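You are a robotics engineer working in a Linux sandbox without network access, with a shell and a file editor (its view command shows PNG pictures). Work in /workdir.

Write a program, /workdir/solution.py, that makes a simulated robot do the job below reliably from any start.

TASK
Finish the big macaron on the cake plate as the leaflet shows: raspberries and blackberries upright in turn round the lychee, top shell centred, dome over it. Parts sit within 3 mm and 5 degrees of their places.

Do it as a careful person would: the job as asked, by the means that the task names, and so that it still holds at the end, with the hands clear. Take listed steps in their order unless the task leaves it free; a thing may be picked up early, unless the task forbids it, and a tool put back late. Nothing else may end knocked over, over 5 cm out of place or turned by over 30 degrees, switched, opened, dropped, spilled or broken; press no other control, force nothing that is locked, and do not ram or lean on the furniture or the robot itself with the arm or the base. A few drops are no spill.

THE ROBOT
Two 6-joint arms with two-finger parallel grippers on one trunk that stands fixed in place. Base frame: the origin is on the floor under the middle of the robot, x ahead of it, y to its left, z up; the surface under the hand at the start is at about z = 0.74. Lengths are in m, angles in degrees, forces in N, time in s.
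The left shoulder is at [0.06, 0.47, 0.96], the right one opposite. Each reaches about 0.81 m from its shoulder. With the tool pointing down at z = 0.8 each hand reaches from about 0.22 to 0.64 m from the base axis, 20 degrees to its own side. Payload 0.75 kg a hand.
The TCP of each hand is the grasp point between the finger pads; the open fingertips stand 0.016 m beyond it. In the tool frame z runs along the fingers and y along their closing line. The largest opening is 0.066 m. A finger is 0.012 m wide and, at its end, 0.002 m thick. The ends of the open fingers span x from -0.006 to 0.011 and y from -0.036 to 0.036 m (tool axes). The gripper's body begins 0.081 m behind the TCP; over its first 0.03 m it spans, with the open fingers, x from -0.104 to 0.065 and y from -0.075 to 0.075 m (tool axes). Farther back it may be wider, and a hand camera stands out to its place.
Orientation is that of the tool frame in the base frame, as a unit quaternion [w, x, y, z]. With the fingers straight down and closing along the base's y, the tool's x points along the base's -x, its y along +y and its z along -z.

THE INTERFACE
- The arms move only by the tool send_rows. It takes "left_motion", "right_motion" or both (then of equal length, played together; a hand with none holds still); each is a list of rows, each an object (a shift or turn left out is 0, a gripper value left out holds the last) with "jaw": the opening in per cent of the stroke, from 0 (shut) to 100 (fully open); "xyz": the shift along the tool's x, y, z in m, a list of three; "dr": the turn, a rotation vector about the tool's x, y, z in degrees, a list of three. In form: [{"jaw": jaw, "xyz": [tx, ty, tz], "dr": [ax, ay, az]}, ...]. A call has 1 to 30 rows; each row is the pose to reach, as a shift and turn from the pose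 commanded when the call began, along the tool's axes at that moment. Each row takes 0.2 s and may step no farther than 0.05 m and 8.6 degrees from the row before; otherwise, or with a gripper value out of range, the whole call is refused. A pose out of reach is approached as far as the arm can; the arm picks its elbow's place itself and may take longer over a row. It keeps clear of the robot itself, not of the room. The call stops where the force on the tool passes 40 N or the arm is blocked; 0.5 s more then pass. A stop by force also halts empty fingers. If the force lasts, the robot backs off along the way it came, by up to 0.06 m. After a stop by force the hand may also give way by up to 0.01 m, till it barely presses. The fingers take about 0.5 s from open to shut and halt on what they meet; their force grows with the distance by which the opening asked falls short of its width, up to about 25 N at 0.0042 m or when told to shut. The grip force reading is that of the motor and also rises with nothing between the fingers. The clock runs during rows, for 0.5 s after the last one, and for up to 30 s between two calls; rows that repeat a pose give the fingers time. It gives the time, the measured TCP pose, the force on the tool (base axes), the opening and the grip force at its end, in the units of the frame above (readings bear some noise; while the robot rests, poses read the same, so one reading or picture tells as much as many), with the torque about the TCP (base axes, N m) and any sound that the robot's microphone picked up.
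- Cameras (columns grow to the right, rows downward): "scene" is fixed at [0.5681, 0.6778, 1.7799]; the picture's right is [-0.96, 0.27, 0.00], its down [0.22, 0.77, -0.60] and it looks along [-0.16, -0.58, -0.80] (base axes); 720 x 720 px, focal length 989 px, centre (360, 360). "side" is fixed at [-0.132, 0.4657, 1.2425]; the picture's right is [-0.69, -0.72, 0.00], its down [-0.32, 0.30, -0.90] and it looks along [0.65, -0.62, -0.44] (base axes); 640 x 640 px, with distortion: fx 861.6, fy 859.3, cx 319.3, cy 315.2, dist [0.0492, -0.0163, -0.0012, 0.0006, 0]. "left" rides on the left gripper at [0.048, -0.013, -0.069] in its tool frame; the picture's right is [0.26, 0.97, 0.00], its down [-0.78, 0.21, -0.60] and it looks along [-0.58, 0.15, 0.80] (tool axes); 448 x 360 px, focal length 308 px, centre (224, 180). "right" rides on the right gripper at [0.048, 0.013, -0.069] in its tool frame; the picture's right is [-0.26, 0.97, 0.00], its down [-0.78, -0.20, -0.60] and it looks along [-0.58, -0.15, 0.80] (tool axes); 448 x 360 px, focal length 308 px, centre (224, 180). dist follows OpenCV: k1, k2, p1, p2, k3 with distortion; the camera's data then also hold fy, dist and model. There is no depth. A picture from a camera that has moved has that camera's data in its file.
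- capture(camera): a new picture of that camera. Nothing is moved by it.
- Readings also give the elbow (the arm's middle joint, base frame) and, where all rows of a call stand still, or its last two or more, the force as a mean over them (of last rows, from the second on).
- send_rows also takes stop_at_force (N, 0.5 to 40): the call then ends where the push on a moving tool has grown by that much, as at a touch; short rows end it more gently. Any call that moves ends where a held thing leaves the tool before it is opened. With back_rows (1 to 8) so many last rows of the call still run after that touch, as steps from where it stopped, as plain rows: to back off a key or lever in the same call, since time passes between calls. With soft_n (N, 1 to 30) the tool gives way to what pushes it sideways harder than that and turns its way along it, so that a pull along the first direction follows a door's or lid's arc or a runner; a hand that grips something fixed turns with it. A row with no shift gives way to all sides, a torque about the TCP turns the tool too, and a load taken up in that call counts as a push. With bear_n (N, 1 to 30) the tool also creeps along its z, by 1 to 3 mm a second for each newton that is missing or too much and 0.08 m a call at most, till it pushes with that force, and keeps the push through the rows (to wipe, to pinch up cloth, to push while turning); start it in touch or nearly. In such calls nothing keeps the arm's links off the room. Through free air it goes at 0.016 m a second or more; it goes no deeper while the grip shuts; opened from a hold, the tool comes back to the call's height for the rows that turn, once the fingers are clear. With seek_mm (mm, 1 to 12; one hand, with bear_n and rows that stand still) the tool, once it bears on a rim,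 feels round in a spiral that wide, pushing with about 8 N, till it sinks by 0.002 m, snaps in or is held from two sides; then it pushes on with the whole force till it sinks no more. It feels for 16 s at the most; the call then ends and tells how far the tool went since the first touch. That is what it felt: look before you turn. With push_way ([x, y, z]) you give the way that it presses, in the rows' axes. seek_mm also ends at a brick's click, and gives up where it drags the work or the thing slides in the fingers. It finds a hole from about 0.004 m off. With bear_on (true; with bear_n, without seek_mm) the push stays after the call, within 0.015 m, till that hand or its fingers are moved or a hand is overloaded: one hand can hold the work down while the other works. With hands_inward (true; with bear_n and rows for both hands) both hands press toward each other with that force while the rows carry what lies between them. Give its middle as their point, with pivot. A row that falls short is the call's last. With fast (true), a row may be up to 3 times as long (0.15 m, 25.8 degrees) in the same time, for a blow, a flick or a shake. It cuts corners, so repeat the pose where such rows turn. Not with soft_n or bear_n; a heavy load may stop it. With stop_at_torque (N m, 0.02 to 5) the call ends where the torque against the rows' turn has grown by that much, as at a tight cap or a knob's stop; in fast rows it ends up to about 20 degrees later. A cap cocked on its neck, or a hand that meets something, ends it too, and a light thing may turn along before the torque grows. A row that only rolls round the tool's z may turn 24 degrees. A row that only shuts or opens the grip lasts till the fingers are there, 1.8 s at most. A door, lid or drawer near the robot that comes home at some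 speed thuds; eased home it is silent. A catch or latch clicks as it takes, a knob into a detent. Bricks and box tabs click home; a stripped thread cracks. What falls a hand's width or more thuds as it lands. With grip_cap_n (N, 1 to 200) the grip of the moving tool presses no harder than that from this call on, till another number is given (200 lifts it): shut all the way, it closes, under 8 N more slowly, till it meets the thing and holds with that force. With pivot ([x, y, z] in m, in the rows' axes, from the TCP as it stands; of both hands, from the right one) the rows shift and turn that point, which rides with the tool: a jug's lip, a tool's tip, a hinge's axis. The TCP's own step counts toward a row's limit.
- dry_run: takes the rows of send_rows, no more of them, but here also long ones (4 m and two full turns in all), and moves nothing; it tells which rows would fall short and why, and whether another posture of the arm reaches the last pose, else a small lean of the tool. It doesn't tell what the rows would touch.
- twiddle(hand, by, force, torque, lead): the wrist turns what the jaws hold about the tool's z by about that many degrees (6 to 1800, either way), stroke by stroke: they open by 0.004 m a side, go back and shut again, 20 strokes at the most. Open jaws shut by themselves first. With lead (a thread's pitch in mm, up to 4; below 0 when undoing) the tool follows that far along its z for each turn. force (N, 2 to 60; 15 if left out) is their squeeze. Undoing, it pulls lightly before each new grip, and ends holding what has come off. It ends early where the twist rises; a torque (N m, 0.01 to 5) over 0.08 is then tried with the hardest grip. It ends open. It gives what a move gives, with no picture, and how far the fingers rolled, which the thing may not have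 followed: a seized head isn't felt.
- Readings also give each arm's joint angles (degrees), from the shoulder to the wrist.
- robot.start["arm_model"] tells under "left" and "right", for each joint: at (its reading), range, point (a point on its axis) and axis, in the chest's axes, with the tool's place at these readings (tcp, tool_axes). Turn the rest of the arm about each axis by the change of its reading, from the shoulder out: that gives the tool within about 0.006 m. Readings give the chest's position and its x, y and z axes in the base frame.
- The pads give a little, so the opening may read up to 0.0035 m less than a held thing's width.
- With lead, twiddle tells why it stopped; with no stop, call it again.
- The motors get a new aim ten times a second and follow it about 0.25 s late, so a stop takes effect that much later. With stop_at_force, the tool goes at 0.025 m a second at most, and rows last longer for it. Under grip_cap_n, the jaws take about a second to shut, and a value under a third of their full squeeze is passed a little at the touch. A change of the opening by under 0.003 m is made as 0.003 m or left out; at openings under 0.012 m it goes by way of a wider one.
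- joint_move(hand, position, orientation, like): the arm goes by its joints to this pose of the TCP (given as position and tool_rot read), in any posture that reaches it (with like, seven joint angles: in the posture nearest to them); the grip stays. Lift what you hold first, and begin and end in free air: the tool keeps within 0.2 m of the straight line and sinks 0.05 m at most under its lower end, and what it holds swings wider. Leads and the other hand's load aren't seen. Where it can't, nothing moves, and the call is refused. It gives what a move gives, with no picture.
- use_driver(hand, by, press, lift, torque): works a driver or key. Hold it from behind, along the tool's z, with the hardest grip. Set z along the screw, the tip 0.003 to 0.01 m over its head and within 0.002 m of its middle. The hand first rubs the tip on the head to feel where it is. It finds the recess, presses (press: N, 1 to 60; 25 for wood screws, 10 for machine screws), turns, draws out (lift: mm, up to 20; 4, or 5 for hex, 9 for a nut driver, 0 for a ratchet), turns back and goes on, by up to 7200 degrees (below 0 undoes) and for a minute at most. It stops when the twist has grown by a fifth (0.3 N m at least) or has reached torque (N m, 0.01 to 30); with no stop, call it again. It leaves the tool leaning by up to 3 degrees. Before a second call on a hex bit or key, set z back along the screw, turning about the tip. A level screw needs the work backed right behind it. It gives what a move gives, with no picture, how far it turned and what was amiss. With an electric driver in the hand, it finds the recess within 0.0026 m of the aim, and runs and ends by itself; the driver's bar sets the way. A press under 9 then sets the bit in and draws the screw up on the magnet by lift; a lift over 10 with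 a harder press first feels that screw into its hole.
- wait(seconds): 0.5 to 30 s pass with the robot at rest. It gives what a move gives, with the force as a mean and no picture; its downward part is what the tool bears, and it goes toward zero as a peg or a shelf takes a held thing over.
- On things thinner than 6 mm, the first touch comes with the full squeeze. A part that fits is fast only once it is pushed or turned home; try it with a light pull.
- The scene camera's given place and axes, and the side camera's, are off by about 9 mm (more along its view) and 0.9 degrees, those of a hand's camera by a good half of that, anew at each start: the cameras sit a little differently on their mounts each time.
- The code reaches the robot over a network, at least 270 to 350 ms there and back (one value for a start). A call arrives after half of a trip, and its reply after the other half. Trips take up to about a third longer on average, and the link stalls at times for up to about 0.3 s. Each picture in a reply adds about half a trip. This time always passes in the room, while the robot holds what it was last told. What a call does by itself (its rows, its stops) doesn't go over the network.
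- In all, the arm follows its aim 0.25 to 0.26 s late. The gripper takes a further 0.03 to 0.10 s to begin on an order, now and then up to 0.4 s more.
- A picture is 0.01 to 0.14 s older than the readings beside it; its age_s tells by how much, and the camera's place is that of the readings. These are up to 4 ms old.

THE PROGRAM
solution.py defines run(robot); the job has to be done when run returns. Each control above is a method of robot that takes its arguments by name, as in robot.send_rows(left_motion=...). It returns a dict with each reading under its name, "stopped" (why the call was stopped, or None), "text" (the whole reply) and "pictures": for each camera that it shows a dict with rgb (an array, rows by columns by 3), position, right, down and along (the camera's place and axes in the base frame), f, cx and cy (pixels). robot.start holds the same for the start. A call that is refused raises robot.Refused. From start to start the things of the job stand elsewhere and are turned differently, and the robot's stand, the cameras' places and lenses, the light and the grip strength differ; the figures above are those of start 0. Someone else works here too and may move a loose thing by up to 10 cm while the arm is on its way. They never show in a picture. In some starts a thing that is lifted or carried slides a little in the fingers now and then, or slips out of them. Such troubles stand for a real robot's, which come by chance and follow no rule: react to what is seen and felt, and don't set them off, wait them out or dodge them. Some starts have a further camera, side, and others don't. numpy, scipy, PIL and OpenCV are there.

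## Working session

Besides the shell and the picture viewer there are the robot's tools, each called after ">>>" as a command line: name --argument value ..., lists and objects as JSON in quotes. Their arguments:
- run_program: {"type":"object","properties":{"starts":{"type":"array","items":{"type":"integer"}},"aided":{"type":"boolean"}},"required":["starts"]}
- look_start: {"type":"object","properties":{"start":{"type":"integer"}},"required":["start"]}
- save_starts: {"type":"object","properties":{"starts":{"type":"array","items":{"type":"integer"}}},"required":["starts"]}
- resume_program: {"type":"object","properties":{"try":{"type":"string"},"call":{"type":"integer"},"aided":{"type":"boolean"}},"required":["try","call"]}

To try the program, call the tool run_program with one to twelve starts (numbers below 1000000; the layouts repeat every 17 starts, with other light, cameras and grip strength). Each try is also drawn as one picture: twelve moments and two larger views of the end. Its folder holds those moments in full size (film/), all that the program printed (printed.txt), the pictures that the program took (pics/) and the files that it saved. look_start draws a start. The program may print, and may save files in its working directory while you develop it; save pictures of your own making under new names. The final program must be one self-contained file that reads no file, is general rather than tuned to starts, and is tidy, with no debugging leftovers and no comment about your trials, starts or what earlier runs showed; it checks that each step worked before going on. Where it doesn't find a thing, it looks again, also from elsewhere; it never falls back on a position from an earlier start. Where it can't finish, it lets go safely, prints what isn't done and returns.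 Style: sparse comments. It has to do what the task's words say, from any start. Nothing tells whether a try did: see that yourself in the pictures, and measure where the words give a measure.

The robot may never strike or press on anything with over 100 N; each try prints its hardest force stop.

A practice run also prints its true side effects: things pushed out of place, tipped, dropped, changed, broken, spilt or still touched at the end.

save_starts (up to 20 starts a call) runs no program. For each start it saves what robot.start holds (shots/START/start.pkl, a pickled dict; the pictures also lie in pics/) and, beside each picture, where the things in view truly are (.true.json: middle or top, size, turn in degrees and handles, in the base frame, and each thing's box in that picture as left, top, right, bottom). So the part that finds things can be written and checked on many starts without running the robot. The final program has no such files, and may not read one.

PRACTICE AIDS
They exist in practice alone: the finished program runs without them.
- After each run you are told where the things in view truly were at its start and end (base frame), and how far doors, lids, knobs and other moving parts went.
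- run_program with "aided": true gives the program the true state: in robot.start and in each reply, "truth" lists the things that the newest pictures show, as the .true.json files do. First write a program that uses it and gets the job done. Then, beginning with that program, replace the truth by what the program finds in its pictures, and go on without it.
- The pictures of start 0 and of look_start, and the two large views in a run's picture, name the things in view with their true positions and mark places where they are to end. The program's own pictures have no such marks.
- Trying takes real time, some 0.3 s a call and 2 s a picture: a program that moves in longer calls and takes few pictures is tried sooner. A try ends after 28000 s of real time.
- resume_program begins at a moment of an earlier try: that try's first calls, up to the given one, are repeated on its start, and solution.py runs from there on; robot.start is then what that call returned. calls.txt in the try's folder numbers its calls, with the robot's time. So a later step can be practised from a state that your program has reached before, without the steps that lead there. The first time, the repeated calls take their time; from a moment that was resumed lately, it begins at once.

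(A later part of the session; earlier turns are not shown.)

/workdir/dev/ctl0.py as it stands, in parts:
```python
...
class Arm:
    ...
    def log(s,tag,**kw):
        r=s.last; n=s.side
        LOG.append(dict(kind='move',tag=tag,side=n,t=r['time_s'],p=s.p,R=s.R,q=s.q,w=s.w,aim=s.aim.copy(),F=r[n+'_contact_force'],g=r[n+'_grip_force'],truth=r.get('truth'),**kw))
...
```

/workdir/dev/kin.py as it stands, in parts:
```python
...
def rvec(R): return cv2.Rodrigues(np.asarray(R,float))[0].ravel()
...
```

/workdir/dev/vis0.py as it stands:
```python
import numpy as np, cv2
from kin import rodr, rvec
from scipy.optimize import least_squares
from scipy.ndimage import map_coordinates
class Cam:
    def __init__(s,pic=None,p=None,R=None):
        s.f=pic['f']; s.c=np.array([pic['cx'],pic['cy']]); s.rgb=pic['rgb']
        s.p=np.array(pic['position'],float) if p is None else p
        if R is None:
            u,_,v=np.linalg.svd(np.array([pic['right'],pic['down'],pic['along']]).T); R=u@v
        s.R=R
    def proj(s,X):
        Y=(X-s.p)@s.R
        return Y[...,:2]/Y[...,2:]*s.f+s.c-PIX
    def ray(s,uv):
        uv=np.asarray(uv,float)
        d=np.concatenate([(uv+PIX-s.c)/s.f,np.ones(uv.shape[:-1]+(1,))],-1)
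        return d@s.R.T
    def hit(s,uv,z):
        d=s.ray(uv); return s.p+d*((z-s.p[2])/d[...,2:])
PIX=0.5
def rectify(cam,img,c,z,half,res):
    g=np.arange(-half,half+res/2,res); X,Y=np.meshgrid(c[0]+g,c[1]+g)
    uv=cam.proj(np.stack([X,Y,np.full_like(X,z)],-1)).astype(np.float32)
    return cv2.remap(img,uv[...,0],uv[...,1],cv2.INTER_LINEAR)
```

```bash
cd /workdir; cat dev/explib.py dev/e2.py; cat /tmp/e.py /tmp/h.py /tmp/f.py
```

```text
import time, pickle, numpy as np, cv2
from scipy.spatial.transform import Rotation as Rot
DOWN=np.diag([-1.,1,-1])
def q2R(q): return Rot.from_quat([q[1],q[2],q[3],q[0]]).as_matrix()
def R2q(R):
    x,y,z,w=Rot.from_matrix(R).as_quat(); return [float(w),float(x),float(y),float(z)]
def orient(yaw,tilt=0,side=0):
    return Rot.from_euler('ZYX',[yaw,-tilt,side],degrees=True).as_matrix()@DOWN
LOG=[]
class Arm:
    def __init__(s,robot,side):
        s.r=robot; s.side=side; s.upd(robot.start); s.cp=s.p.copy(); s.cR=s.R.copy()
    def upd(s,r,tag=''):
        n=s.side
        s.p=np.array(r[n+'_position']); s.R=q2R(r[n+'_tool_rot']); s.q=np.array(r[n+'_joint angles']); s.w=r[n+'_grip_width']
        s.last=r
        if hasattr(s,'cp'):
            LOG.append(dict(kind='move',tag=tag,side=n,t=r['time_s'],p=s.p,R=s.R,q=s.q,w=s.w,cp=s.cp.copy(),cR=s.cR.copy(),F=r[n+'_contact_force'],g=r[n+'_grip_force'],stopped=r['stopped'],truth=r.get('truth')))
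        if r['stopped']: print('STOP',r['stopped'])
    def jm(s,p,R,tag=''):
        r=s.r.joint_move(hand=s.side,position=[float(v) for v in p],orientation=R2q(R)); s.cp=np.array(p,float); s.cR=R.copy(); s.upd(r,tag)
    def go(s,p,R=None,step=0.03,jaw=None,hold=0,tag='',**kw):
        R=s.cR if R is None else R
        d=s.cR.T@(np.array(p)-s.cp); rv=Rot.from_matrix(s.cR.T@R).as_rotvec(degrees=True)
        n=int(max(1,np.ceil(np.linalg.norm(d)/step),np.ceil(np.linalg.norm(rv)/7)))
        rows=[{'xyz':(d*min(1,(i+1)/n)).tolist(),'dr':(rv*min(1,(i+1)/n)).tolist()} for i in range(n+hold)]
        if jaw is not None: rows[0]['jaw']=jaw
        r=s.r.send_rows(**{s.side+'_motion':rows},**kw); s.cp=np.array(p,float); s.cR=R.copy(); s.upd(r,tag)
        if 'short' in r['text']: print([l for l in r['text'].split('\n') if 'short' in l])
        return r
    def wait(s,t,tag=''):
        s.upd(s.r.wait(seconds=t),tag)
    def cap(s,cam=None,tag=''):
        r=s.r.capture(camera=cam or s.side); pic=r['pictures'][cam or s.side]
        LOG.append(dict(kind='pic',tag=tag,side=s.side,cam=cam or s.side,pic=pic,p=s.p,R=s.R,q=s.q,w=s.w,cp=s.cp.copy(),cR=s.cR.copy(),truth=r.get('truth')))
        return pic
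def save(robot):
    pickle.dump(dict(log=LOG,start=robot.start),open('log.pkl','wb'))
def thing(robot,name):
    return [t for t in robot.start['truth'] if t['name']==name]
def az(arm,p): return np.degrees(np.arctan2(p[1]-arm.k.pt[1][1],p[0]-.06))
def look(arm,t,dist,yaw,tilt,tag):
    R=orient(yaw,tilt); sg=1 if arm.side=='left' else -1
    along=R@np.array([-0.42,0.11*sg,0.9]); p=np.array(t)-dist*along-R@np.array([.048,-.013*sg,-.069])
    arm.go(p,R,tag='look'); arm.go(p,R,tag='fix'); arm.cap(tag=tag)
def run(robot):
    rng=np.random.default_rng(1)
    L=Arm(robot,'left'); R=Arm(robot,'right')
    R.jm([0.3,-0.3,1.0],DOWN); L.jm([0.3,0.3,1.0],DOWN)
    R.cap('scene','park'); R.cap('side','park')
    dish=np.array(thing(robot,'fruit dish')[0]['centre']); a=az(L,dish)
    p0=dish+[0,0,.08]
    L.go(p0,orient(a),tag='big')
    for k in range(14): L.go(L.k.fk(L.q)[0]*0+p0,orient(a),tag='fix') if k<2 else None
    for j,st in [(2,-.03),(1,.03),(0,.03)]:
        for k in range(16):
            aim=L.aim.copy(); aim[j]+=rad(st*(10 if k<2 else 1)); L.send([aim]); L.log('tick%d'%j)
    for k in range(14):
        p=p0+rng.normal(0,1,3)*[.02,.02,.006]; Rm=orient(a+rng.uniform(-30,30))
        L.go(p+[0,0,.02],Rm,tag='big'); L.go(p,Rm,step=.008,tag='down')
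        for i in range(3): L.go(p,Rm,tag='fix%d'%i)
        if k<6: L.cap(tag='dish')
    for tilt in (0,20,38):
        look(L,dish+[0,0,.009],.14,a,tilt,'lychee')
    for name in ('raspberry','blackberry'):
        b=min(thing(robot,name),key=lambda t:np.hypot(t['centre'][0]-.06,t['centre'][1]-.47))
        look(L,b['centre'],.14,a,35,name)
    L.go([.3,.3,1.],DOWN,tag='big')
    sh=thing(robot,'rose topped shell')[0]['centre']; dm=np.array(thing(robot,'cake dome')[0]['centre'])
    for dist,tilt in [(.25,-10),(.25,0),(.16,0),(.16,15)]: look(R,sh,dist,az(R,sh),tilt,'shell')
    R.go(R.p*[1,1,0]+[0,0,.97],R.R,tag='big')
    for dist,tilt,z in [(.27,-10,0),(.27,0,0),(.15,0,.047),(.13,20,.047),(.14,35,.047)]: look(R,dm+[0,0,z],dist,az(R,dm),tilt,'dome')
    R.go(R.p*[1,1,0]+[0,0,.97],R.R,tag='big')
    save(robot)
import sys; sys.path.insert(0,'dev')
import pickle
from vis0 import *
np.set_printoptions(precision=2,suppress=True,linewidth=200)
def wells(G,yaw,n=40):
    a=np.arange(n)*2*np.pi/n; u=np.stack([np.cos(a),np.sin(a),0*a],1)
    C=[np.array([np.cos(yaw+k*np.pi/4),np.sin(yaw+k*np.pi/4),0])*G[0] for k in range(8)]
    P=np.vstack([c+u*G[1] for c in C]+[u*G[2]]); return P,np.vstack([u]*9)
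def coarse(cam,c):
    g=cv2.GaussianBlur(np.log(cam.rgb.astype(np.float32).mean(2)+10),(0,0),.8)
    res=.001
    im=rectify(cam,g,c,.775,.08,res); gx=cv2.Sobel(im,-1,1,0); gy=cv2.Sobel(im,-1,0,1); m=np.hypot(gx,gy)+.15; gx/=m; gy/=m
    best=(-1,)
    for yaw in np.radians(np.arange(0,45,3)):
        P,N=wells([.0325,.011,.0155],yaw); T=np.zeros((101,101,2),np.float32); ij=np.round(P[:,:2]/res).astype(int)+50
        T[ij[:,1],ij[:,0]]=N[:,:2]
        S=cv2.matchTemplate(np.dstack([gx,gy]),T,cv2.TM_CCORR); _,v,_,l=cv2.minMaxLoc(cv2.GaussianBlur(S,(0,0),1))
        if v>best[0]: best=(v,np.array([c[0]+(l[0]-30)*res,c[1]+(l[1]-30)*res,.775]),yaw)
    return best
def search(cam,g,X,N,rng,bad):
    uv=cam.proj(X); T=np.cross([0,0,1.],N); t=cam.proj(X+T*1e-4)-uv; n=np.stack([t[:,1],-t[:,0]],1); n/=np.linalg.norm(n,axis=1)[:,None]
    n*=np.sign(((cam.proj(X+N*1e-4)-uv)*n).sum(1))[:,None]
    s=np.arange(-rng-1,rng+1.01,.25); pts=uv[:,None]+s[None,:,None]*n[:,None]
    v=map_coordinates(g,[pts[...,1],pts[...,0]],order=1,cval=np.nan); b=map_coordinates(bad,[pts[...,1],pts[...,0]],order=0,cval=1).any(1)
    d=np.nan_to_num(v[:,8:]-v[:,:-8]); k=d.argmax(1); i=np.arange(len(k)); ok=~b&(k>0)&(k<d.shape[1]-1)&(d[i,k]>.04)
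    k=np.clip(k,1,d.shape[1]-2); den=d[i,k-1]-2*d[i,k]+d[i,k+1]; off=s[4:-4][k]+.25*.5*(d[i,k-1]-d[i,k+1])/np.where(den<0,den,-1)
    return uv+off[:,None]*n,n,ok
def rim(G,n=120):
    a=np.arange(n)*2*np.pi/n; u=np.stack([np.cos(a),np.sin(a),0*a],1)
    return u*.078+[0,0,-G[3]],u
G=np.array([.0325,.011,.0155,.030])
views=[]
for s in [0,4,10]:
    d=pickle.load(open(f'runs/004_start{s}/log.pkl','rb'))
    tp=[t for t in d['start']['truth'] if t['name']=='cake plate'][0]; c=np.array(tp['centre']); c[2]=.775
    for i,e in enumerate([e for e in d['log'] if e['kind']=='pic' and e['tag']=='pose' and e['side']=='right']):
        if s==10 and i>10: continue
        cam=Cam(e['pic']); v,cc,yaw=coarse(cam,c)
        ty=np.radians(tp['yaw']); dy=(yaw-ty+np.pi/8)%(np.pi/4)-np.pi/8
        Rz=rodr([0,0,-dy]); cam.p=Rz@(cam.p-cc); cam.R=Rz@cam.R
        rgb=cam.rgb.astype(np.float32); g=cv2.GaussianBlur(np.log(rgb.mean(2)+10),(0,0),.6); 
        sat=cv2.GaussianBlur(np.log((rgb[...,0]+10)/(rgb[...,2]+10)),(0,0),.6)
        views.append(dict(s=s,i=i,e=e,cam=cam,yaw=ty,g=g,sat=sat,bad=cv2.dilate((rgb.max(2)<70).astype(np.uint8),np.ones((5,5))),c=c,dy=dy))
def res(v,G,x):
    cam=Cam(v['e']['pic'],v['cam'].p+x[:3]*1e-3,rodr(x[3:]*.01)@v['cam'].R)
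    X=np.vstack([wells(G,v['yaw'])[0],rim(G)[0]])
    return (((cam.proj(X)-v['uv'])*v['n']).sum(1))[v['ok']],cam
for it,rng in enumerate([5,4,3,2,2,2,2,2,2]):
    H=np.zeros((4,4));b=np.zeros(4)
    for v in views:
        for rep in range(2):
            P,N=wells(G,v['yaw']); a=search(v['cam'],v['g'],P,N,rng,v['bad']); P,N=rim(G); bb=search(v['cam'],v['sat'],P,N,rng+3,v['bad'])
            far=((P-v['cam'].p)*N).sum(1)>0.005
            v['uv']=np.vstack([a[0],bb[0]]);v['n']=np.vstack([a[1],bb[1]]);v['ok']=np.r_[a[2],bb[2]&far&(it>0)]
            r=least_squares(lambda x:res(v,G,x)[0],np.zeros(6),loss='cauchy',f_scale=.5); v['cam']=res(v,G,r.x)[1]
        r0=res(v,G,np.zeros(6))[0]; w=1/(1+(r0/.5)**2)
        J=np.stack([(res(v,G,np.eye(6)[k]*1e-3)[0]-r0)/1e-3 for k in range(6)]+[(res(v,G+np.eye(4)[k]*1e-6,np.zeros(6))[0]-r0)/1e-3 for k in range(4)],1)
        A=J.T@(J*w[:,None]); gg=J.T@(w*r0); S=A[6:,:6]@np.linalg.inv(A[:6,:6]); H+=A[6:,6:]-S@A[:6,6:]; b+=gg[6:]-S@gg[:6]; v['med']=np.median(abs(r0))
    G=G-np.linalg.solve(H+np.eye(4)*(1e6 if it==0 else 1),b)*1e-3; print(G*1e3)
out=[]
for v in views:
    c0=Cam(v['e']['pic']); cam=v['cam']; e=v['e']
    dR=cam.R@c0.R.T; pt=cam.p+v['c']+dR@(e['p']-c0.p)
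    print(v['s'],v['i'],e['q'],'n',v['ok'].sum(),'med %.2f'%v['med'],'dtcp',(pt-e['p'])*1e3,'dR',np.degrees(rvec(dR)))
    out.append(dict(s=v['s'],e={k:x for k,x in e.items() if k!='pic'},cp=cam.p+v['c'],cR=cam.R,rp=c0.p,rR=c0.R))
pickle.dump(out,open('/tmp/plateposes.pkl','wb'))
pickle.dump(views,open('/tmp/views.pkl','wb'))
import sys; sys.path.insert(0,'dev')
import pickle
from vis0 import *
np.set_printoptions(precision=2,suppress=True,linewidth=200)
MR={'left':np.array([[.256,-.77575,-.57678],[.96667,.2054,.15275],[0,-.59667,.8025]])}
u,_,v=np.linalg.svd(MR['left']); MR['left']=u@v
MR['right']=np.diag([1,-1,1])@MR['left']@np.diag([-1,1,1])
MP={'left':np.array([.0478,-.0126,-.069]),'right':np.array([.0478,.0126,-.069])}
F=np.array([-1.,9,16,0,-.12,0,9,1.5,.3,.3,0.]) # xb xa zt y0 kx1 ky1 xa2 ya kx2 ky2 zslope
def model(F,w):
    P=[];T=[];sgn=[]
    xb,xa,zt,y0,kx1,ky1,xa2,ya,kx2,ky2,zs=F
    for sg in (-1,1):
        M=np.array([1,sg,1])*1e-3; o=np.array([0,w*500+y0,0])
        B=np.array([xb,0,zt]);A=np.array([xa,0,zt+zs]);A2=np.array([xa2,ya,zt+zs])
        for k,(p0,d,ts) in enumerate([(B,A-B,np.linspace(.15,.85,10)),(B,np.array([kx1,ky1,-1]),np.linspace(2,45,24)),(A2,np.array([kx2,ky2,-1]),np.linspace(2,35,24))]):
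            P.append((p0+o+ts[:,None]*d)*M); T.append(np.tile(d*M,(len(ts),1))); sgn+= [sg*(1,-1,1)[k]]*len(ts)
    return np.vstack(P),np.vstack(T),np.array(sgn)
def camof(v,x):
    return Cam(v['pic'],MP[v['side']]+x[:3]*1e-3,MR[v['side']]@rodr(np.radians(x[3:])))
def search(v,x,rng):
    cam=camof(v,x); X,T,sg=model(F,v['w'])
    uv=cam.proj(X); t=cam.proj(X+T*.05)-uv; n=np.stack([t[:,1],-t[:,0]],1); n/=np.linalg.norm(n,axis=1)[:,None]; n*=sg[:,None]
    s=np.arange(-rng-1,rng+1.01,.25); pts=uv[:,None]+s[None,:,None]*n[:,None]
    val=map_coordinates(v['g'],[pts[...,1],pts[...,0]],order=1,cval=np.nan); b=np.isnan(val).any(1)
    d=np.nan_to_num(val[:,8:]-val[:,:-8]); d*=val[:,:-8]<80; k=d.argmax(1); i=np.arange(len(k)); ok=~b&(k>0)&(k<d.shape[1]-1)&(d[i,k]>25)
    k=np.clip(k,1,d.shape[1]-2); den=d[i,k-1]-2*d[i,k]+d[i,k+1]; off=s[4:-4][k]+.25*.5*(d[i,k-1]-d[i,k+1])/np.where(den<0,den,-1)
    v['uv'],v['n'],v['ok']=uv+off[:,None]*n,n,ok
def res(v,F,x): return ((camof(v,x).proj(model(F,v['w'])[0])-v['uv'])*v['n']).sum(1)[v['ok']]
groups=[]
prior={0:[0.71,1.64,-5.25,-0.03,-0.29,0.16],4:[-6.45,.96,1.5,.48,.06,-.24],10:[-2.5,1.92,-1.59,.35,-.2,-.34]}
def mk(pic,side,w): return dict(pic=pic,side=side,w=w,g=cv2.GaussianBlur(pic['rgb'].max(2).astype(np.float32),(0,0),.6))
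for s in [0,4,10]:
    d=pickle.load(open(f'runs/004_start{s}/log.pkl','rb'))
    for side in ['left','right']:
        E=[e for e in d['log'] if e['kind']=='pic' and e['tag']=='jaw' and e['side']==side]
        print(side,[(e['R'].T@(Cam(e['pic']).p-e['p'])*1e3) for e in E[3:]])
        groups.append(dict(name=(s,side),V=[mk(e['pic'],side,e['w']) for e in E[:4]],x=np.array(prior[s] if side=='right' else [0.]*6),x0=np.array(prior[s] if side=='right' else [0.]*6),sd=np.array([.5,.5,.7,.2,.2,.2] if side=='right' else [3,3,3,.4,.4,.4])))
for s in range(17):
    if s in prior: continue
    st=pickle.load(open(f'shots/{s}/start.pkl','rb'))
    for side in ['left','right']:
        groups.append(dict(name=(s,side),V=[mk(st['pictures'][side],side,st[side+'_grip_width'])],x=np.zeros(6),x0=np.zeros(6),sd=np.array([3,3,3,.4,.4,.4])))
def gres(g,F,x): return np.r_[np.concatenate([res(v,F,x) for v in g['V']]),(x-g['x0'])/g['sd']*.5]
for it,rng in enumerate([30,20,12,8,5,3,3,2,2,2]):
    H=np.eye(len(F))*.1;b=np.zeros(len(F))
    for g in groups:
        for v in g['V']: search(v,g['x'],rng)
        fs=max(.4,rng/5)
        g['x']=least_squares(lambda x:gres(g,F,x),g['x'],loss='cauchy',f_scale=fs,max_nfev=8).x
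        r0=gres(g,F,g['x']); w=1/(1+(r0/fs)**2); w[-6:]=1
        J=np.stack([(gres(g,F,g['x']+e*1e-4)-r0)/1e-4 for e in np.eye(6)]+[(gres(g,F+e*1e-4,g['x'])-r0)/1e-4 for e in np.eye(len(F))],1)
        A=J.T@(J*w[:,None]); gg=J.T@(w*r0); S=A[6:,:6]@np.linalg.inv(A[:6,:6]); H+=A[6:,6:]-S@A[:6,6:]; b+=gg[6:]-S@gg[:6]; g['med']=np.median(abs(r0)); g['n']=len(r0)
    F=F-np.linalg.solve(H,b); print(F)
np.set_printoptions(precision=3); print(F, np.sqrt(np.diag(np.linalg.inv(H)))*.5)
np.set_printoptions(precision=2)
for g in groups: print(g['name'],g['x'],'%.2f'%g['med'],g['n'])
print(np.mean([g['x'] for g in groups],0),np.std([g['x'] for g in groups],0))
import sys; sys.path.insert(0,'dev')
import pickle
from vis0 import *
from kin import *
np.set_printoptions(precision=2,suppress=True,linewidth=200)
out=pickle.load(open('/tmp/plateposes.pkl','rb'))
for s in [0,4,10]:
    d=pickle.load(open(f'runs/004_start{s}/log.pkl','rb')); K=Kin(d['start'],'right')
    V=[v for i,v in enumerate([v for v in out if v['s']==s]) if not(s==0 and i in(7,11,12))]
    for v in V:
        v['q']=K.ik(v['e']['p'],v['e']['R'],np.radians(v['e']['q'])[J6]); v['J']=K.fk(v['q'],True)[2]
    print('mount',[ (v['e']['R'].T@(v['rp']-v['e']['p'])*1e3).round(1) for v in V[:3]])
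    def f(x):
        r=[]
        for v in V:
            e=v['e']; dd=v['J']@np.radians(x[:6]); dR=rodr(dd[3:])
            p=e['p']+dd[:3]+dR@e['R']@x[6:9]*1e-3+x[12:15]*1e-3; R=rodr(np.radians([0,0,x[15]]))@dR@v['rR']@rodr(np.radians(x[9:12]))
            dM=v['cR']@v['rR'].T; pt=v['cp']+dM@(e['p']-v['rp'])
            r.append(np.r_[(pt-p)*1e3/.3,np.degrees(rvec(v['cR']@R.T))/.1])
        return np.r_[np.ravel(r),x/np.array([2]*6+[4]*3+[.5]*3+[.4]*3+[.4])]
    r=least_squares(f,np.zeros(16)); print(s,r.x); print((r.fun[:-16].reshape(-1,6)*[.3,.3,.3,.1,.1,.1]))
```

View /workdir/start0/pics/000_scene.png

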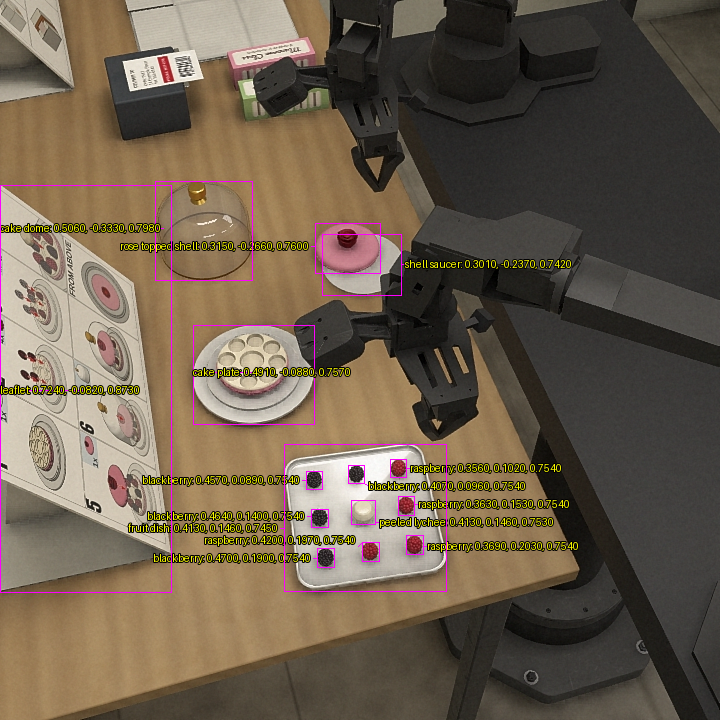

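```bash
cd /workdir; cat > /tmp/m.py <<'E'
import pickle,sys,numpy as np,cv2
d=pickle.load(open('runs/005_start0/log.pkl','rb'))
P=[e for e in d['log'] if e['kind']=='pic']
print([(i,e['tag'],e['cam']) for i,e in enumerate(P)])
ims=[cv2.resize(e['pic']['rgb'],(448,360)) for e in P[6:22]]
M=np.vstack([np.hstack(ims[i*4:i*4+4]) for i in range(4)])
cv2.imwrite('/tmp/m.png',M[...,::-1])
for t in d['start']['truth']: print(t)
E
python3 /tmp/m.py
```

```text
[(0, 'park', 'scene'), (1, 'park', 'side'), (2, 'dish', 'left'), (3, 'dish', 'left'), (4, 'dish', 'left'), (5, 'dish', 'left'), (6, 'dish', 'left'), (7, 'dish', 'left'), (8, 'lychee', 'left'), (9, 'lychee', 'left'), (10, 'lychee', 'left'), (11, 'raspberry', 'left'), (12, 'blackberry', 'left'), (13, 'shell', 'right'), (14, 'shell', 'right'), (15, 'shell', 'right'), (16, 'shell', 'right'), (17, 'dome', 'right'), (18, 'dome', 'right'), (19, 'dome', 'right'), (20, 'dome', 'right'), (21, 'dome', 'right')]
{'name': 'cake plate', 'centre': [0.491, -0.088, 0.757], 'size': [0.156, 0.156, 0.035], 'yaw': -110.0, 'tilt': 0, 'foot_top_z': [0.74, 0.775]}
{'name': 'raspberry', 'centre': [0.369, 0.203, 0.754], 'size': [0.019, 0.019, 0.021], 'yaw': -97.0, 'tilt': 0, 'foot_top_z': [0.744, 0.765]}
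{'name': 'blackberry', 'centre': [0.407, 0.096, 0.754], 'size': [0.019, 0.019, 0.021], 'yaw': -47.0, 'tilt': 0, 'foot_top_z': [0.744, 0.765]}
{'name': 'raspberry', 'centre': [0.363, 0.153, 0.754], 'size': [0.019, 0.019, 0.021], 'yaw': 3.0, 'tilt': 0, 'foot_top_z': [0.744, 0.765]}
{'name': 'blackberry', 'centre': [0.47, 0.19, 0.754], 'size': [0.019, 0.019, 0.021], 'yaw': 53.0, 'tilt': 0, 'foot_top_z': [0.744, 0.765]}
{'name': 'raspberry', 'centre': [0.356, 0.102, 0.754], 'size': [0.019, 0.019, 0.021], 'yaw': 103.0, 'tilt': 0, 'foot_top_z': [0.744, 0.765]}
{'name': 'blackberry', 'centre': [0.464, 0.14, 0.754], 'size': [0.019, 0.019, 0.021], 'yaw': 153.0, 'tilt': 0, 'foot_top_z': [0.744, 0.765]}
{'name': 'raspberry', 'centre': [0.42, 0.197, 0.754], 'size': [0.019, 0.019, 0.021], 'yaw': -157.0, 'tilt': 0, 'foot_top_z': [0.744, 0.765]}
{'name': 'blackberry', 'centre': [0.457, 0.089, 0.754], 'size': [0.019, 0.019, 0.021], 'yaw': -107.0, 'tilt': 0, 'foot_top_z': [0.744, 0.765]}
{'name': 'peeled lychee', 'centre': [0.413, 0.146, 0.753], 'size': [0.027, 0.027, 0.019], 'yaw': -97.0, 'tilt': 0, 'foot_top_z': [0.744, 0.763]}
{'name': 'rose topped shell', 'centre': [0.315, -0.266, 0.76], 'size': [0.091, 0.091, 0.033], 'yaw': 172.0, 'tilt': 0, 'foot_top_z': [0.744, 0.777]}
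{'name': 'cake dome', 'centre': [0.506, -0.333, 0.798], 'size': [0.132, 0.132, 0.116], 'yaw': 84.0, 'tilt': 0, 'foot_top_z': [0.74, 0.856]}
{'name': 'fruit dish', 'centre': [0.413, 0.146, 0.745], 'size': [0.17, 0.17, 0.011], 'yaw': -97.0, 'tilt': 0, 'foot_top_z': [0.74, 0.751]}
{'name': 'shell saucer', 'centre': [0.301, -0.237, 0.742], 'size': [0.116, 0.116, 0.004], 'yaw': -91.0, 'tilt': 0, 'foot_top_z': [0.74, 0.744]}
{'name': 'leaflet', 'centre': [0.724, -0.082, 0.873], 'size': [0.42, 0.193, 0.265], 'yaw': -93.0, 'tilt': 0, 'foot_top_z': [0.74, 1.005]}
```

View /tmp/m.png

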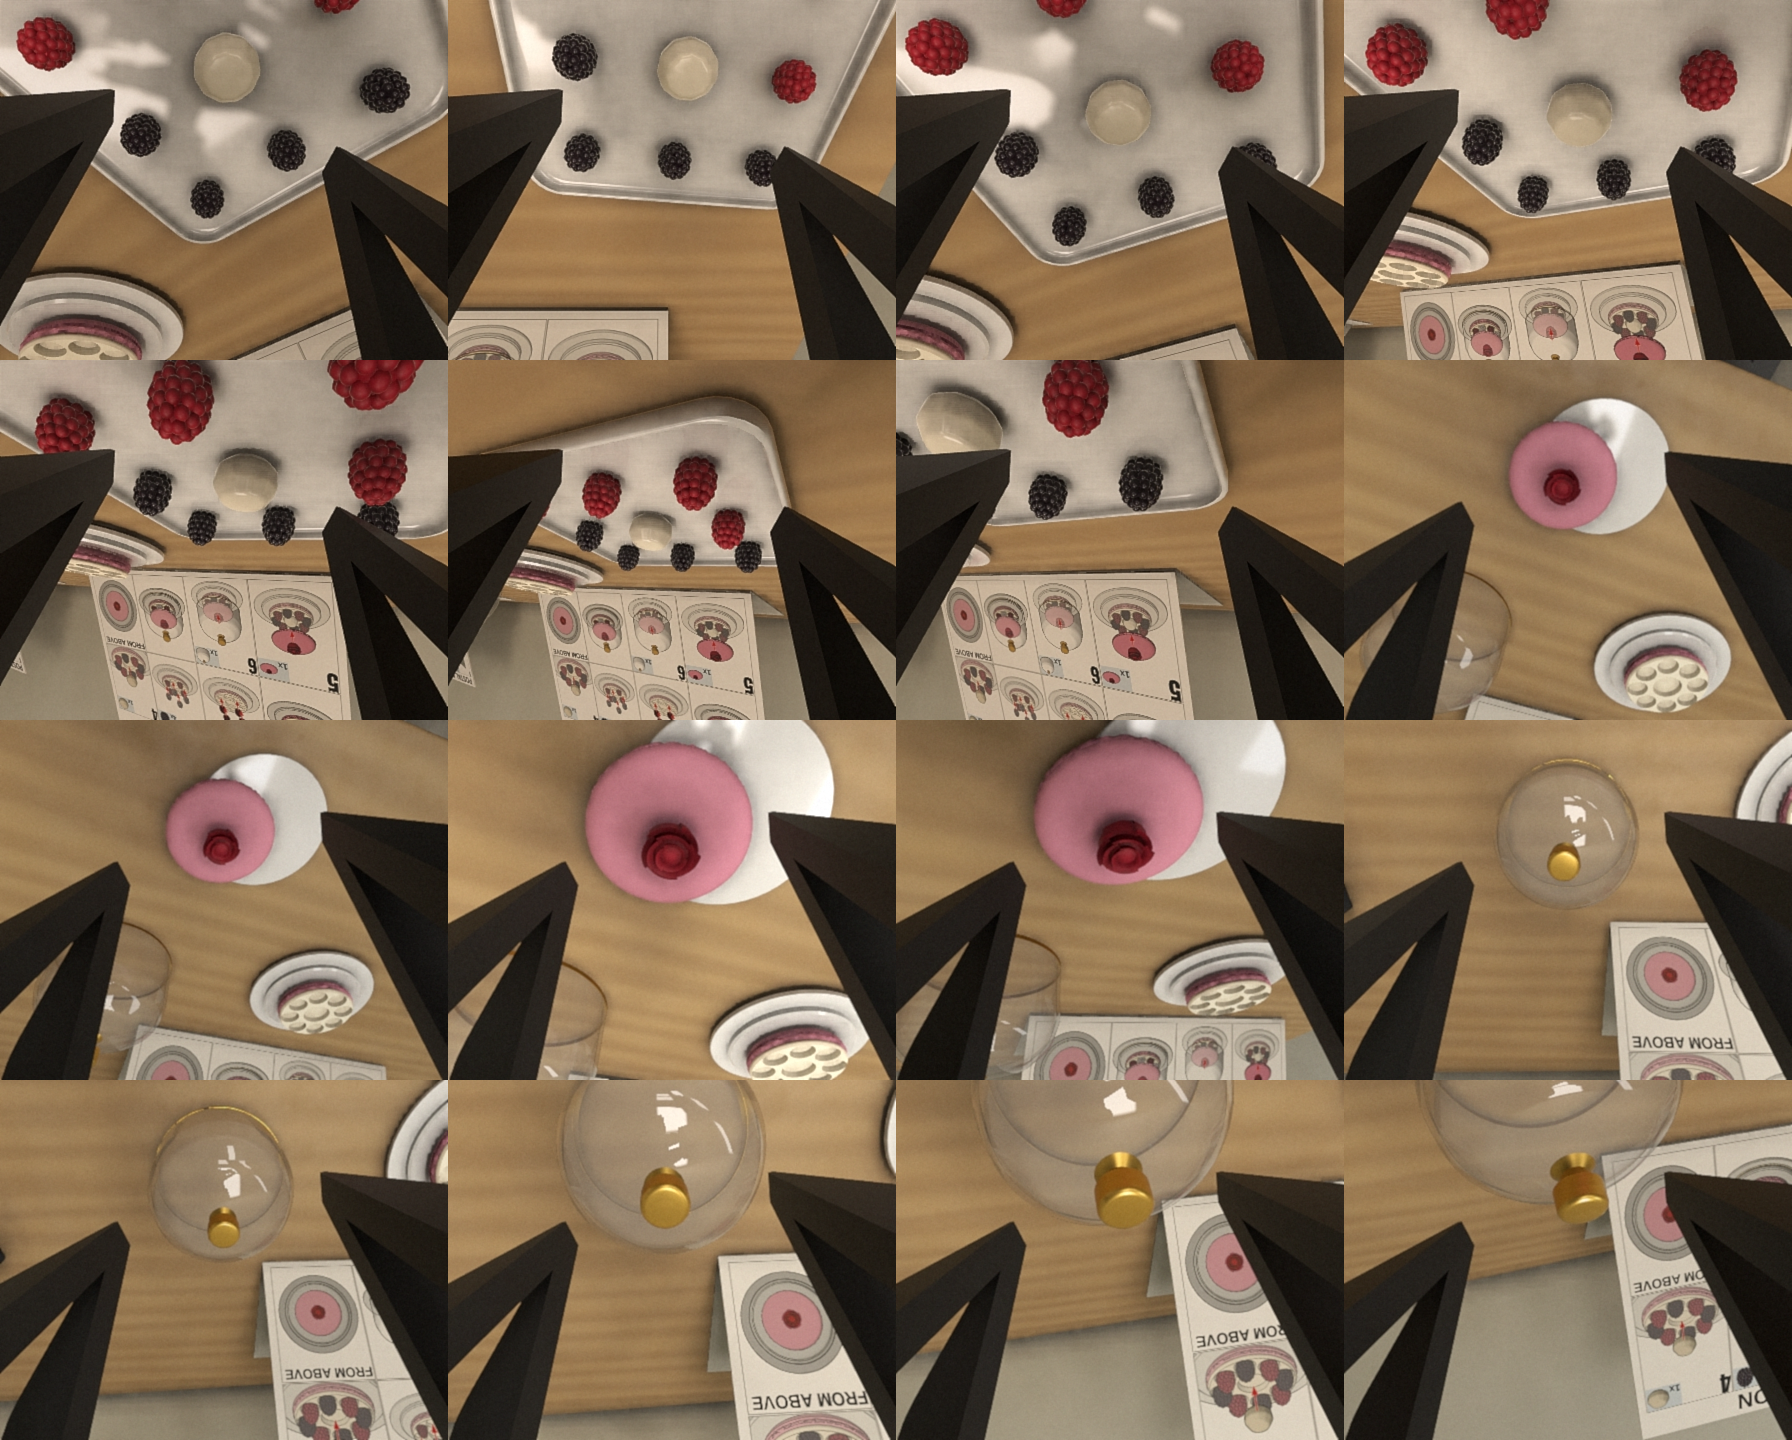

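```bash
cd /workdir; cat > /tmp/r2.py <<'E'
import pickle,json,glob,numpy as np
np.set_printoptions(precision=3,suppress=True,linewidth=200)
sizes={}
for s in range(17):
    st=pickle.load(open(f'shots/{s}/start.pkl','rb'))
    T={}
    for f in glob.glob(f'shots/{s}/pics/*.true.json'):
        j=json.load(open(f)); j=j if isinstance(j,list) else j.get('things',j)
        for t in j:
            k='middle' if 'middle' in t else 'centre'
            T[(t['name'],tuple(t[k]))]=t; sizes.setdefault(t['name'],set()).add(tuple(t['size']))
    L=np.array(st['arm_model']['left']['point'][0])[:2]+st['chest position'][:2]; R=np.array(st['arm_model']['right']['point'][0])[:2]+st['chest position'][:2]
    g=lambda n:np.array([k[1][:2] for k in T if n in k[0]])
    b=g('berry'); pl=g('cake plate')[0]; di=g('fruit dish')[0]
    dl=np.linalg.norm(b-L,axis=1); dr=np.linalg.norm(b-R,axis=1)
    sh=g('rose')[0] if len(g('rose')) else np.zeros(2); dm=g('dome')[0]
    print(s,'L',L,'R',R,len(b),'plate',pl,'L->pl %.3f R->pl %.3f'%(np.linalg.norm(pl-L),np.linalg.norm(pl-R)),'L->b %.3f'%dl.max(),'R->b',np.sort(dr)[[0,1,2,-1]],'R sh %.3f dome %.3f'%(np.linalg.norm(sh-R),np.linalg.norm(dm-R)))
print(sizes)
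E
python3 /tmp/r2.py; python3 -c "
import pickle;st=pickle.load(open('/workdir/shots/0/start.pkl','rb'));print(st['arm_model']['left']); print(st.keys())"
```

```text
0 L [0.06 0.47] R [ 0.06 -0.47] 8 plate [ 0.491 -0.088] L->pl 0.705 R->pl 0.576 L->b 0.550 R->b [0.644 0.664 0.686 0.777] R sh 0.326 dome 0.466
1 L [0.06 0.47] R [ 0.06 -0.47] 8 plate [ 0.452 -0.041] L->pl 0.644 R->pl 0.581 L->b 0.574 R->b [0.67  0.697 0.714 0.811] R sh 0.467 dome 0.503
2 L [0.06 0.47] R [ 0.06 -0.47] 8 plate [ 0.406 -0.114] L->pl 0.679 R->pl 0.496 L->b 0.619 R->b [0.65  0.678 0.695 0.791] R sh 0.383 dome 0.640
3 L [0.06 0.47] R [ 0.06 -0.47] 8 plate [ 0.246 -0.101] L->pl 0.600 R->pl 0.413 L->b 0.624 R->b [0.583 0.612 0.626 0.724] R sh 0.466 dome 0.348
4 L [0.06 0.47] R [ 0.06 -0.47] 8 plate [0.373 0.001] L->pl 0.564 R->pl 0.566 L->b 0.471 R->b [0.682 0.706 0.728 0.82 ] R sh 0.364 dome 0.477
5 L [0.06 0.47] R [ 0.06 -0.47] 8 plate [ 0.352 -0.167] L->pl 0.701 R->pl 0.421 L->b 0.644 R->b [0.612 0.64  0.655 0.752] R sh 0.288 dome 0.449
6 L [0.06 0.47] R [ 0.06 -0.47] 8 plate [ 0.554 -0.093] L->pl 0.749 R->pl 0.621 L->b 0.619 R->b [0.711 0.738 0.755 0.851] R sh 0.336 dome 0.537
7 L [0.06 0.47] R [ 0.06 -0.47] 8 plate [ 0.417 -0.141] L->pl 0.708 R->pl 0.485 L->b 0.627 R->b [0.584 0.616 0.625 0.727] R sh 0.262 dome 0.432
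8 L [0.06 0.47] R [ 0.06 -0.47] 8 plate [ 0.469 -0.158] L->pl 0.749 R->pl 0.514 L->b 0.669 R->b [0.587 0.613 0.632 0.727] R sh 0.262 dome 0.455
9 L [0.06 0.47] R [ 0.06 -0.47] 8 plate [ 0.372 -0.016] L->pl 0.578 R->pl 0.551 L->b 0.532 R->b [0.68  0.697 0.717 0.81 ] R sh 0.359 dome 0.460
10 L [0.06 0.47] R [ 0.06 -0.47] 8 plate [ 0.412 -0.122] L->pl 0.689 R->pl 0.495 L->b 0.564 R->b [0.588 0.612 0.635 0.725] R sh 0.312 dome 0.499
11 L [0.06 0.47] R [ 0.06 -0.47] 8 plate [ 0.418 -0.11 ] L->pl 0.682 R->pl 0.508 L->b 0.579 R->b [0.622 0.646 0.669 0.76 ] R sh 0.318 dome 0.531
12 L [0.06 0.47] R [ 0.06 -0.47] 8 plate [ 0.49  -0.023] L->pl 0.654 R->pl 0.620 L->b 0.605 R->b [0.759 0.793 0.8   0.903] R sh 0.722 dome 0.558
13 L [0.06 0.47] R [ 0.06 -0.47] 8 plate [ 0.45 -0.06] L->pl 0.658 R->pl 0.566 L->b 0.626 R->b [0.67  0.704 0.711 0.815] R sh 0.408 dome 0.609
14 L [0.06 0.47] R [ 0.06 -0.47] 8 plate [0.416 0.042] L->pl 0.557 R->pl 0.624 L->b 0.510 R->b [0.769 0.787 0.807 0.9  ] R sh 0.404 dome 0.548
15 L [0.06 0.47] R [ 0.06 -0.47] 8 plate [ 0.549 -0.144] L->pl 0.785 R->pl 0.588 L->b 0.581 R->b [0.608 0.623 0.641 0.736] R sh 0.312 dome 0.496
16 L [0.06 0.47] R [ 0.06 -0.47] 8 plate [ 0.496 -0.071] L->pl 0.695 R->pl 0.591 L->b 0.543 R->b [0.639 0.673 0.678 0.782] R sh 0.435 dome 0.376
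{'cake plate': {(0.156, 0.156, 0.035)}, 'raspberry': {(0.019, 0.019, 0.021)}, 'blackberry': {(0.019, 0.019, 0.021)}, 'peeled lychee': {(0.027, 0.027, 0.019)}, 'rose topped shell': {(0.091, 0.091, 0.033)}, 'cake dome': {(0.132, 0.132, 0.116)}, 'fruit dish': {(0.17, 0.17, 0.011)}, 'shell saucer': {(0.116, 0.116, 0.004)}, 'leaflet': {(0.42, 0.193, 0.265)}}
{'at': [41.64, 11.21, 0.0, 81.26, 0.01, 88.45, 41.42], 'range': [[-175.0, 175.0], [-104.0, 70.0], [0.0, 0.0], [2.0, 178.0], [-175.0, 175.0], [-105.0, 126.0], [-175.0, 175.0]], 'point': [[0.06, 0.47, -0.048], [0.06, 0.47, 0.0], [0.06, 0.47, 0.0], [0.1472, 0.3924, 0.2827], [0.2966, 0.2597, 0.2741], [0.3712, 0.1933, 0.2698], [0.37, 0.1944, 0.1651]], 'axis': [[0.0, 0.0, -1.0], [0.6644, 0.7474, 0.0], [0.0, 0.0, 0.0], [0.6644, 0.7474, 0.0], [-0.7467, 0.6638, 0.043], [0.6644, 0.7474, -0.0002], [0.0121, -0.0105, 0.9999]], 'slides': [False, False, False, False, False, False, False], 'tcp': [0.3689, 0.1954, 0.0701], 'tool_axes': [[-0.9999, 0.0029, 0.0113], [0.003, 0.9999, 0.0104], [-0.0113, 0.0104, -0.9999]]}
dict_keys(['stopped', 'text', 'time_s', 'left_position', 'left_tool_rot', 'left_contact_force', 'left_torque', 'left_grip_width', 'left_grip_force', 'left_joint angles', 'left_elbow', 'right_position', 'right_tool_rot', 'right_contact_force', 'right_torque', 'right_grip_width', 'right_grip_force', 'right_joint angles', 'right_elbow', 'chest position', 'chest axes', 'pictures', 'arm_model'])
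```

```bash
cd /workdir; cat /tmp/c.py | head -20; cat > /tmp/k.py <<'E'
import sys; sys.path.insert(0,'dev')
import pickle
from vis0 import *
from kin import *
np.set_printoptions(precision=2,suppress=True,linewidth=200)
for run in ['004_start0','004_start4','005_start0','005_start15']:
    d=pickle.load(open(f'runs/{run}/log.pkl','rb'))
    for side in ['left','right']:
        E=[e for e in d['log'] if e['kind']=='pic' and e.get('cam')==side]
        sg=1 if side=='left' else -1
        m=np.array([.0478,-.0126*sg,-.069])
        A=np.array([(Cam(e['pic']).p-e['p']-e['R']@m)*1e3 for e in E]); B=np.array([e['R'].T@a for e,a in zip(E,A)])
        u,_,v=np.linalg.svd([[.256,-.77575,-.57678],[.96667,.2054,.15275],[0,-.59667,.8025]]); M=u@v
        if sg<0: M=np.diag([1,-1,1])@M@np.diag([-1,1,1])
        C=np.array([np.degrees(rvec(Cam(e['pic']).R@M.T@e['R'].T)) for e in E])
        print(run,side,len(E),'base',A.mean(0),A.std(0),'tool',B.mean(0),B.std(0),'rot',C.mean(0),C.std(0))
d=pickle.load(open('runs/005_start0/log.pkl','rb'))
for e in d['log']:
    if e['tag'].startswith('tick'): print(e['tag'],'%.1f'%e['t'],np.degrees(e['q']),np.degrees(e['aim']-e['q']))
E
python3 /tmp/k.py
```

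```text
import sys; sys.path.insert(0,'dev')
import pickle
from kin import *
np.set_printoptions(precision=2,suppress=True,linewidth=200)
def loads(K,q):
    p,R,J=K.fk(q,True)
    # vertical lever of each joint on elbow, wrist, hand mass
    ax=J[3:].T; out=[]
    Rr=np.eye(3);t=np.zeros(3);pt=[]
    for i in range(6):
        pt.append(Rr@K.pt[i]+t); Ri=rodr(K.ax[i]*(q[i]-K.at[i])); t=t+Rr@(K.pt[i]-Ri@K.pt[i]); Rr=Rr@Ri
    M=[pt[2],pt[4],p+R@[0,0,-.12],p+R@[-.1,0,-.12]]
    return np.array([[np.cross(ax[j],m-pt[j])[2]*(j<(2,4,6,6)[i]) for i,m in enumerate(M)] for j in range(6)])
rows=[]
for s in (0,15):
  d=pickle.load(open(f'runs/005_start{s}/log.pkl','rb')); K={n:Kin(d['start'],n) for n in('left','right')}
  bad=False
  for e in d['log']:
    if e['kind']=='move' and 'sg' in e:
        if e['side']=='left' and e['tag']=='look': bad=True
004_start0 left 31 base [-0.45  0.13  0.84] [0.18 0.2  0.2 ] tool [ 0.44  0.1  -0.84] [0.21 0.21 0.21] rot [0.08 0.08 0.03] [0.05 0.04 0.04]
004_start0 right 20 base [ 0.33 -0.12  0.34] [0.19 0.21 0.23] tool [-0.27 -0.18 -0.33] [0.2  0.24 0.25] rot [0.09 0.08 0.02] [0.04 0.05 0.04]
004_start4 left 31 base [-0.04  0.53  0.94] [0.29 0.18 0.16] tool [ 0.04  0.43 -0.93] [0.34 0.32 0.17] rot [ 0.07 -0.04  0.01] [0.04 0.05 0.04]
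004_start4 right 20 base [-0.01 -0.36  0.26] [0.19 0.17 0.28] tool [ 0.09 -0.27 -0.29] [0.26 0.17 0.29] rot [ 0.1  -0.02  0.  ] [0.06 0.06 0.07]
005_start0 left 11 base [-0.56  0.26  1.  ] [0.26 0.19 0.23] tool [ 0.39 -0.19 -1.08] [0.28 0.23 0.18] rot [0.07 0.07 0.01] [0.05 0.04 0.05]
005_start0 right 9 base [ 0.39 -0.13  0.35] [0.14 0.13 0.13] tool [-0.3  -0.28 -0.32] [0.13 0.16 0.16] rot [0.08 0.05 0.01] [0.04 0.03 0.06]
005_start15 left 11 base [-0.38 -0.51  1.05] [0.08 0.19 0.16] tool [-0.26 -0.62 -0.98] [0.3  0.13 0.2 ] rot [-0.04  0.08 -0.01] [0.05 0.03 0.05]
005_start15 right 9 base [0.3  0.44 0.35] [0.14 0.26 0.15] tool [-0.4   0.39 -0.31] [0.14 0.25 0.17] rot [-0.02  0.07  0.01] [0.05 0.03 0.06]
tick2 13.3 [42.57 34.34 85.62 -0.11 60.49  0.01] [-0.14 -1.81 -0.55 -0.08  0.2  -0.26]
tick2 14.3 [42.58 34.3  85.31 -0.11 60.85  0.02] [-0.16 -1.77 -0.53 -0.08 -0.16 -0.27]
tick2 15.5 [42.58 34.31 85.2  -0.11 60.94  0.03] [-0.16 -1.78 -0.46 -0.08 -0.26 -0.27]
tick2 16.5 [42.6  34.28 85.19 -0.16 60.88  0.06] [-0.17 -1.75 -0.48 -0.03 -0.19 -0.3 ]
tick2 17.6 [42.59 34.28 85.11 -0.16 60.95  0.05] [-0.16 -1.76 -0.43 -0.03 -0.26 -0.3 ]
tick2 18.6 [42.49 34.18 85.2  -0.08 60.82 -0.08] [-0.07 -1.65 -0.55 -0.11 -0.14 -0.17]
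tick2 19.7 [42.5  34.2  85.1  -0.08 60.9  -0.08] [-0.07 -1.67 -0.48 -0.11 -0.22 -0.17]
tick2 20.9 [42.53 34.24 85.01 -0.08 60.94 -0.04] [-0.1  -1.71 -0.42 -0.11 -0.26 -0.2 ]
tick2 22.0 [42.51 34.24 84.96 -0.08 61.    0.05] [-0.09 -1.71 -0.39 -0.11 -0.32 -0.29]
tick2 23.0 [42.54 34.17 85.04 -0.13 60.88  0.1 ] [-0.11 -1.64 -0.51 -0.06 -0.2  -0.34]
tick2 24.1 [42.48 34.15 85.   -0.13 60.94  0.04] [-0.05 -1.63 -0.5  -0.06 -0.25 -0.28]
tick2 25.1 [42.47 34.17 84.92 -0.13 61.    0.03] [-0.05 -1.64 -0.45 -0.06 -0.31 -0.28]
tick2 26.2 [42.49 34.1  84.98 -0.18 60.9   0.07] [-0.06 -1.58 -0.54 -0.01 -0.21 -0.32]
tick2 27.3 [42.52 34.17 84.82 -0.18 60.99  0.1 ] [-0.09 -1.64 -0.41 -0.01 -0.31 -0.35]
tick2 28.4 [42.49 34.08 84.93 -0.1  60.84  0.04] [-0.07 -1.55 -0.54 -0.09 -0.15 -0.28]
tick2 29.6 [42.49 34.09 84.85 -0.1  60.89  0.03] [-0.06 -1.56 -0.5  -0.09 -0.21 -0.28]
tick1 30.6 [42.53 33.99 85.01 -0.2  60.62  0.12] [-0.1  -1.16 -0.66  0.01  0.07 -0.37]
tick1 31.8 [42.51 34.13 84.74 -0.24 60.64  0.02] [-0.08 -1.   -0.39  0.06  0.04 -0.26]
tick1 32.8 [42.5  34.13 84.72 -0.24 60.67  0.01] [-0.08 -0.97 -0.36  0.06  0.02 -0.26]
tick1 33.9 [42.5  34.08 84.8  -0.24 60.63  0.01] [-0.07 -0.89 -0.45  0.06  0.06 -0.25]
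tick1 34.9 [42.5  34.1  84.76 -0.24 60.66  0.01] [-0.08 -0.88 -0.4   0.06  0.02 -0.25]
tick1 36.0 [42.5  34.11 84.71 -0.24 60.7   0.01] [-0.08 -0.86 -0.35  0.06 -0.01 -0.26]
tick1 37.0 [42.5  34.14 84.66 -0.24 60.72  0.01] [-0.08 -0.86 -0.31  0.06 -0.03 -0.26]
tick1 38.1 [42.5  34.14 84.66 -0.24 60.72  0.01] [-0.08 -0.83 -0.31  0.06 -0.03 -0.26]
tick1 39.2 [42.5  34.15 84.67 -0.24 60.7   0.01] [-0.08 -0.81 -0.31  0.06 -0.02 -0.26]
tick1 40.3 [42.5  34.15 84.67 -0.24 60.7   0.01] [-0.08 -0.78 -0.31  0.06 -0.02 -0.26]
tick1 41.4 [42.5  34.15 84.67 -0.24 60.69  0.01] [-0.08 -0.76 -0.32  0.06 -0.   -0.26]
tick1 42.4 [42.5  34.16 84.68 -0.24 60.67  0.01] [-0.08 -0.74 -0.32  0.06  0.01 -0.26]
tick1 43.5 [42.51 34.22 84.59 -0.24 60.7   0.01] [-0.08 -0.76 -0.24  0.06 -0.02 -0.26]
tick1 44.6 [42.51 34.23 84.6  -0.24 60.69  0.01] [-0.08 -0.74 -0.24  0.06 -0.   -0.26]
tick1 45.7 [42.51 34.13 84.79 -0.22 60.34  0.01] [-0.09 -0.61 -0.44  0.03  0.34 -0.25]
tick1 46.7 [42.51 34.12 84.84 -0.22 60.3   0.01] [-0.09 -0.57 -0.49  0.03  0.39 -0.25]
tick0 47.8 [42.55 34.16 84.78 -0.17 60.43 -0.35] [ 0.18 -0.61 -0.42 -0.02  0.25  0.1 ]
tick0 48.9 [42.86 34.14 84.84 -0.17 60.39 -0.29] [ 0.17 -0.59 -0.48 -0.02  0.29  0.04]
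tick0 50.0 [42.85 34.2  84.75 -0.12 60.53 -0.32] [ 0.21 -0.65 -0.39 -0.06  0.16  0.08]
tick0 51.0 [42.85 34.21 84.75 -0.12 60.51 -0.32] [ 0.24 -0.66 -0.4  -0.06  0.17  0.08]
tick0 52.1 [42.86 34.19 84.8  -0.12 60.48 -0.31] [ 0.25 -0.64 -0.45 -0.06  0.21  0.06]
tick0 53.2 [42.87 34.19 84.83 -0.12 60.46 -0.3 ] [ 0.28 -0.64 -0.48 -0.06  0.23  0.05]
tick0 54.3 [43.02 34.2  84.8  -0.12 60.47 -0.14] [ 0.15 -0.66 -0.45 -0.06  0.22 -0.1 ]
tick0 55.4 [43.01 34.26 84.71 -0.08 60.6  -0.43] [ 0.19 -0.72 -0.36 -0.11  0.08  0.19]
tick0 56.5 [43.01 34.27 84.72 -0.08 60.59 -0.43] [ 0.22 -0.73 -0.36 -0.11  0.09  0.19]
tick0 57.5 [43.19 34.29 84.77 -0.08 60.52 -0.36] [ 0.08 -0.74 -0.42 -0.11  0.17  0.12]
tick0 58.6 [43.19 34.3  84.78 -0.08 60.5  -0.36] [ 0.11 -0.75 -0.42 -0.11  0.18  0.12]
tick0 59.7 [43.2  34.31 84.81 -0.08 60.47 -0.35] [ 0.13 -0.76 -0.45 -0.11  0.22  0.11]
tick0 60.8 [43.2  34.32 84.81 -0.08 60.45 -0.35] [ 0.16 -0.77 -0.46 -0.11  0.23  0.11]
tick0 61.9 [43.21 34.3  84.83 -0.08 60.44 -0.39] [ 0.18 -0.76 -0.48 -0.11  0.24  0.14]
tick0 63.0 [43.29 34.29 84.84 -0.08 60.45 -0.41] [ 0.13 -0.74 -0.48 -0.11  0.23  0.17]
tick0 64.0 [43.28 34.29 84.86 -0.08 60.43 -0.42] [ 0.17 -0.74 -0.51 -0.11  0.26  0.17]
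```

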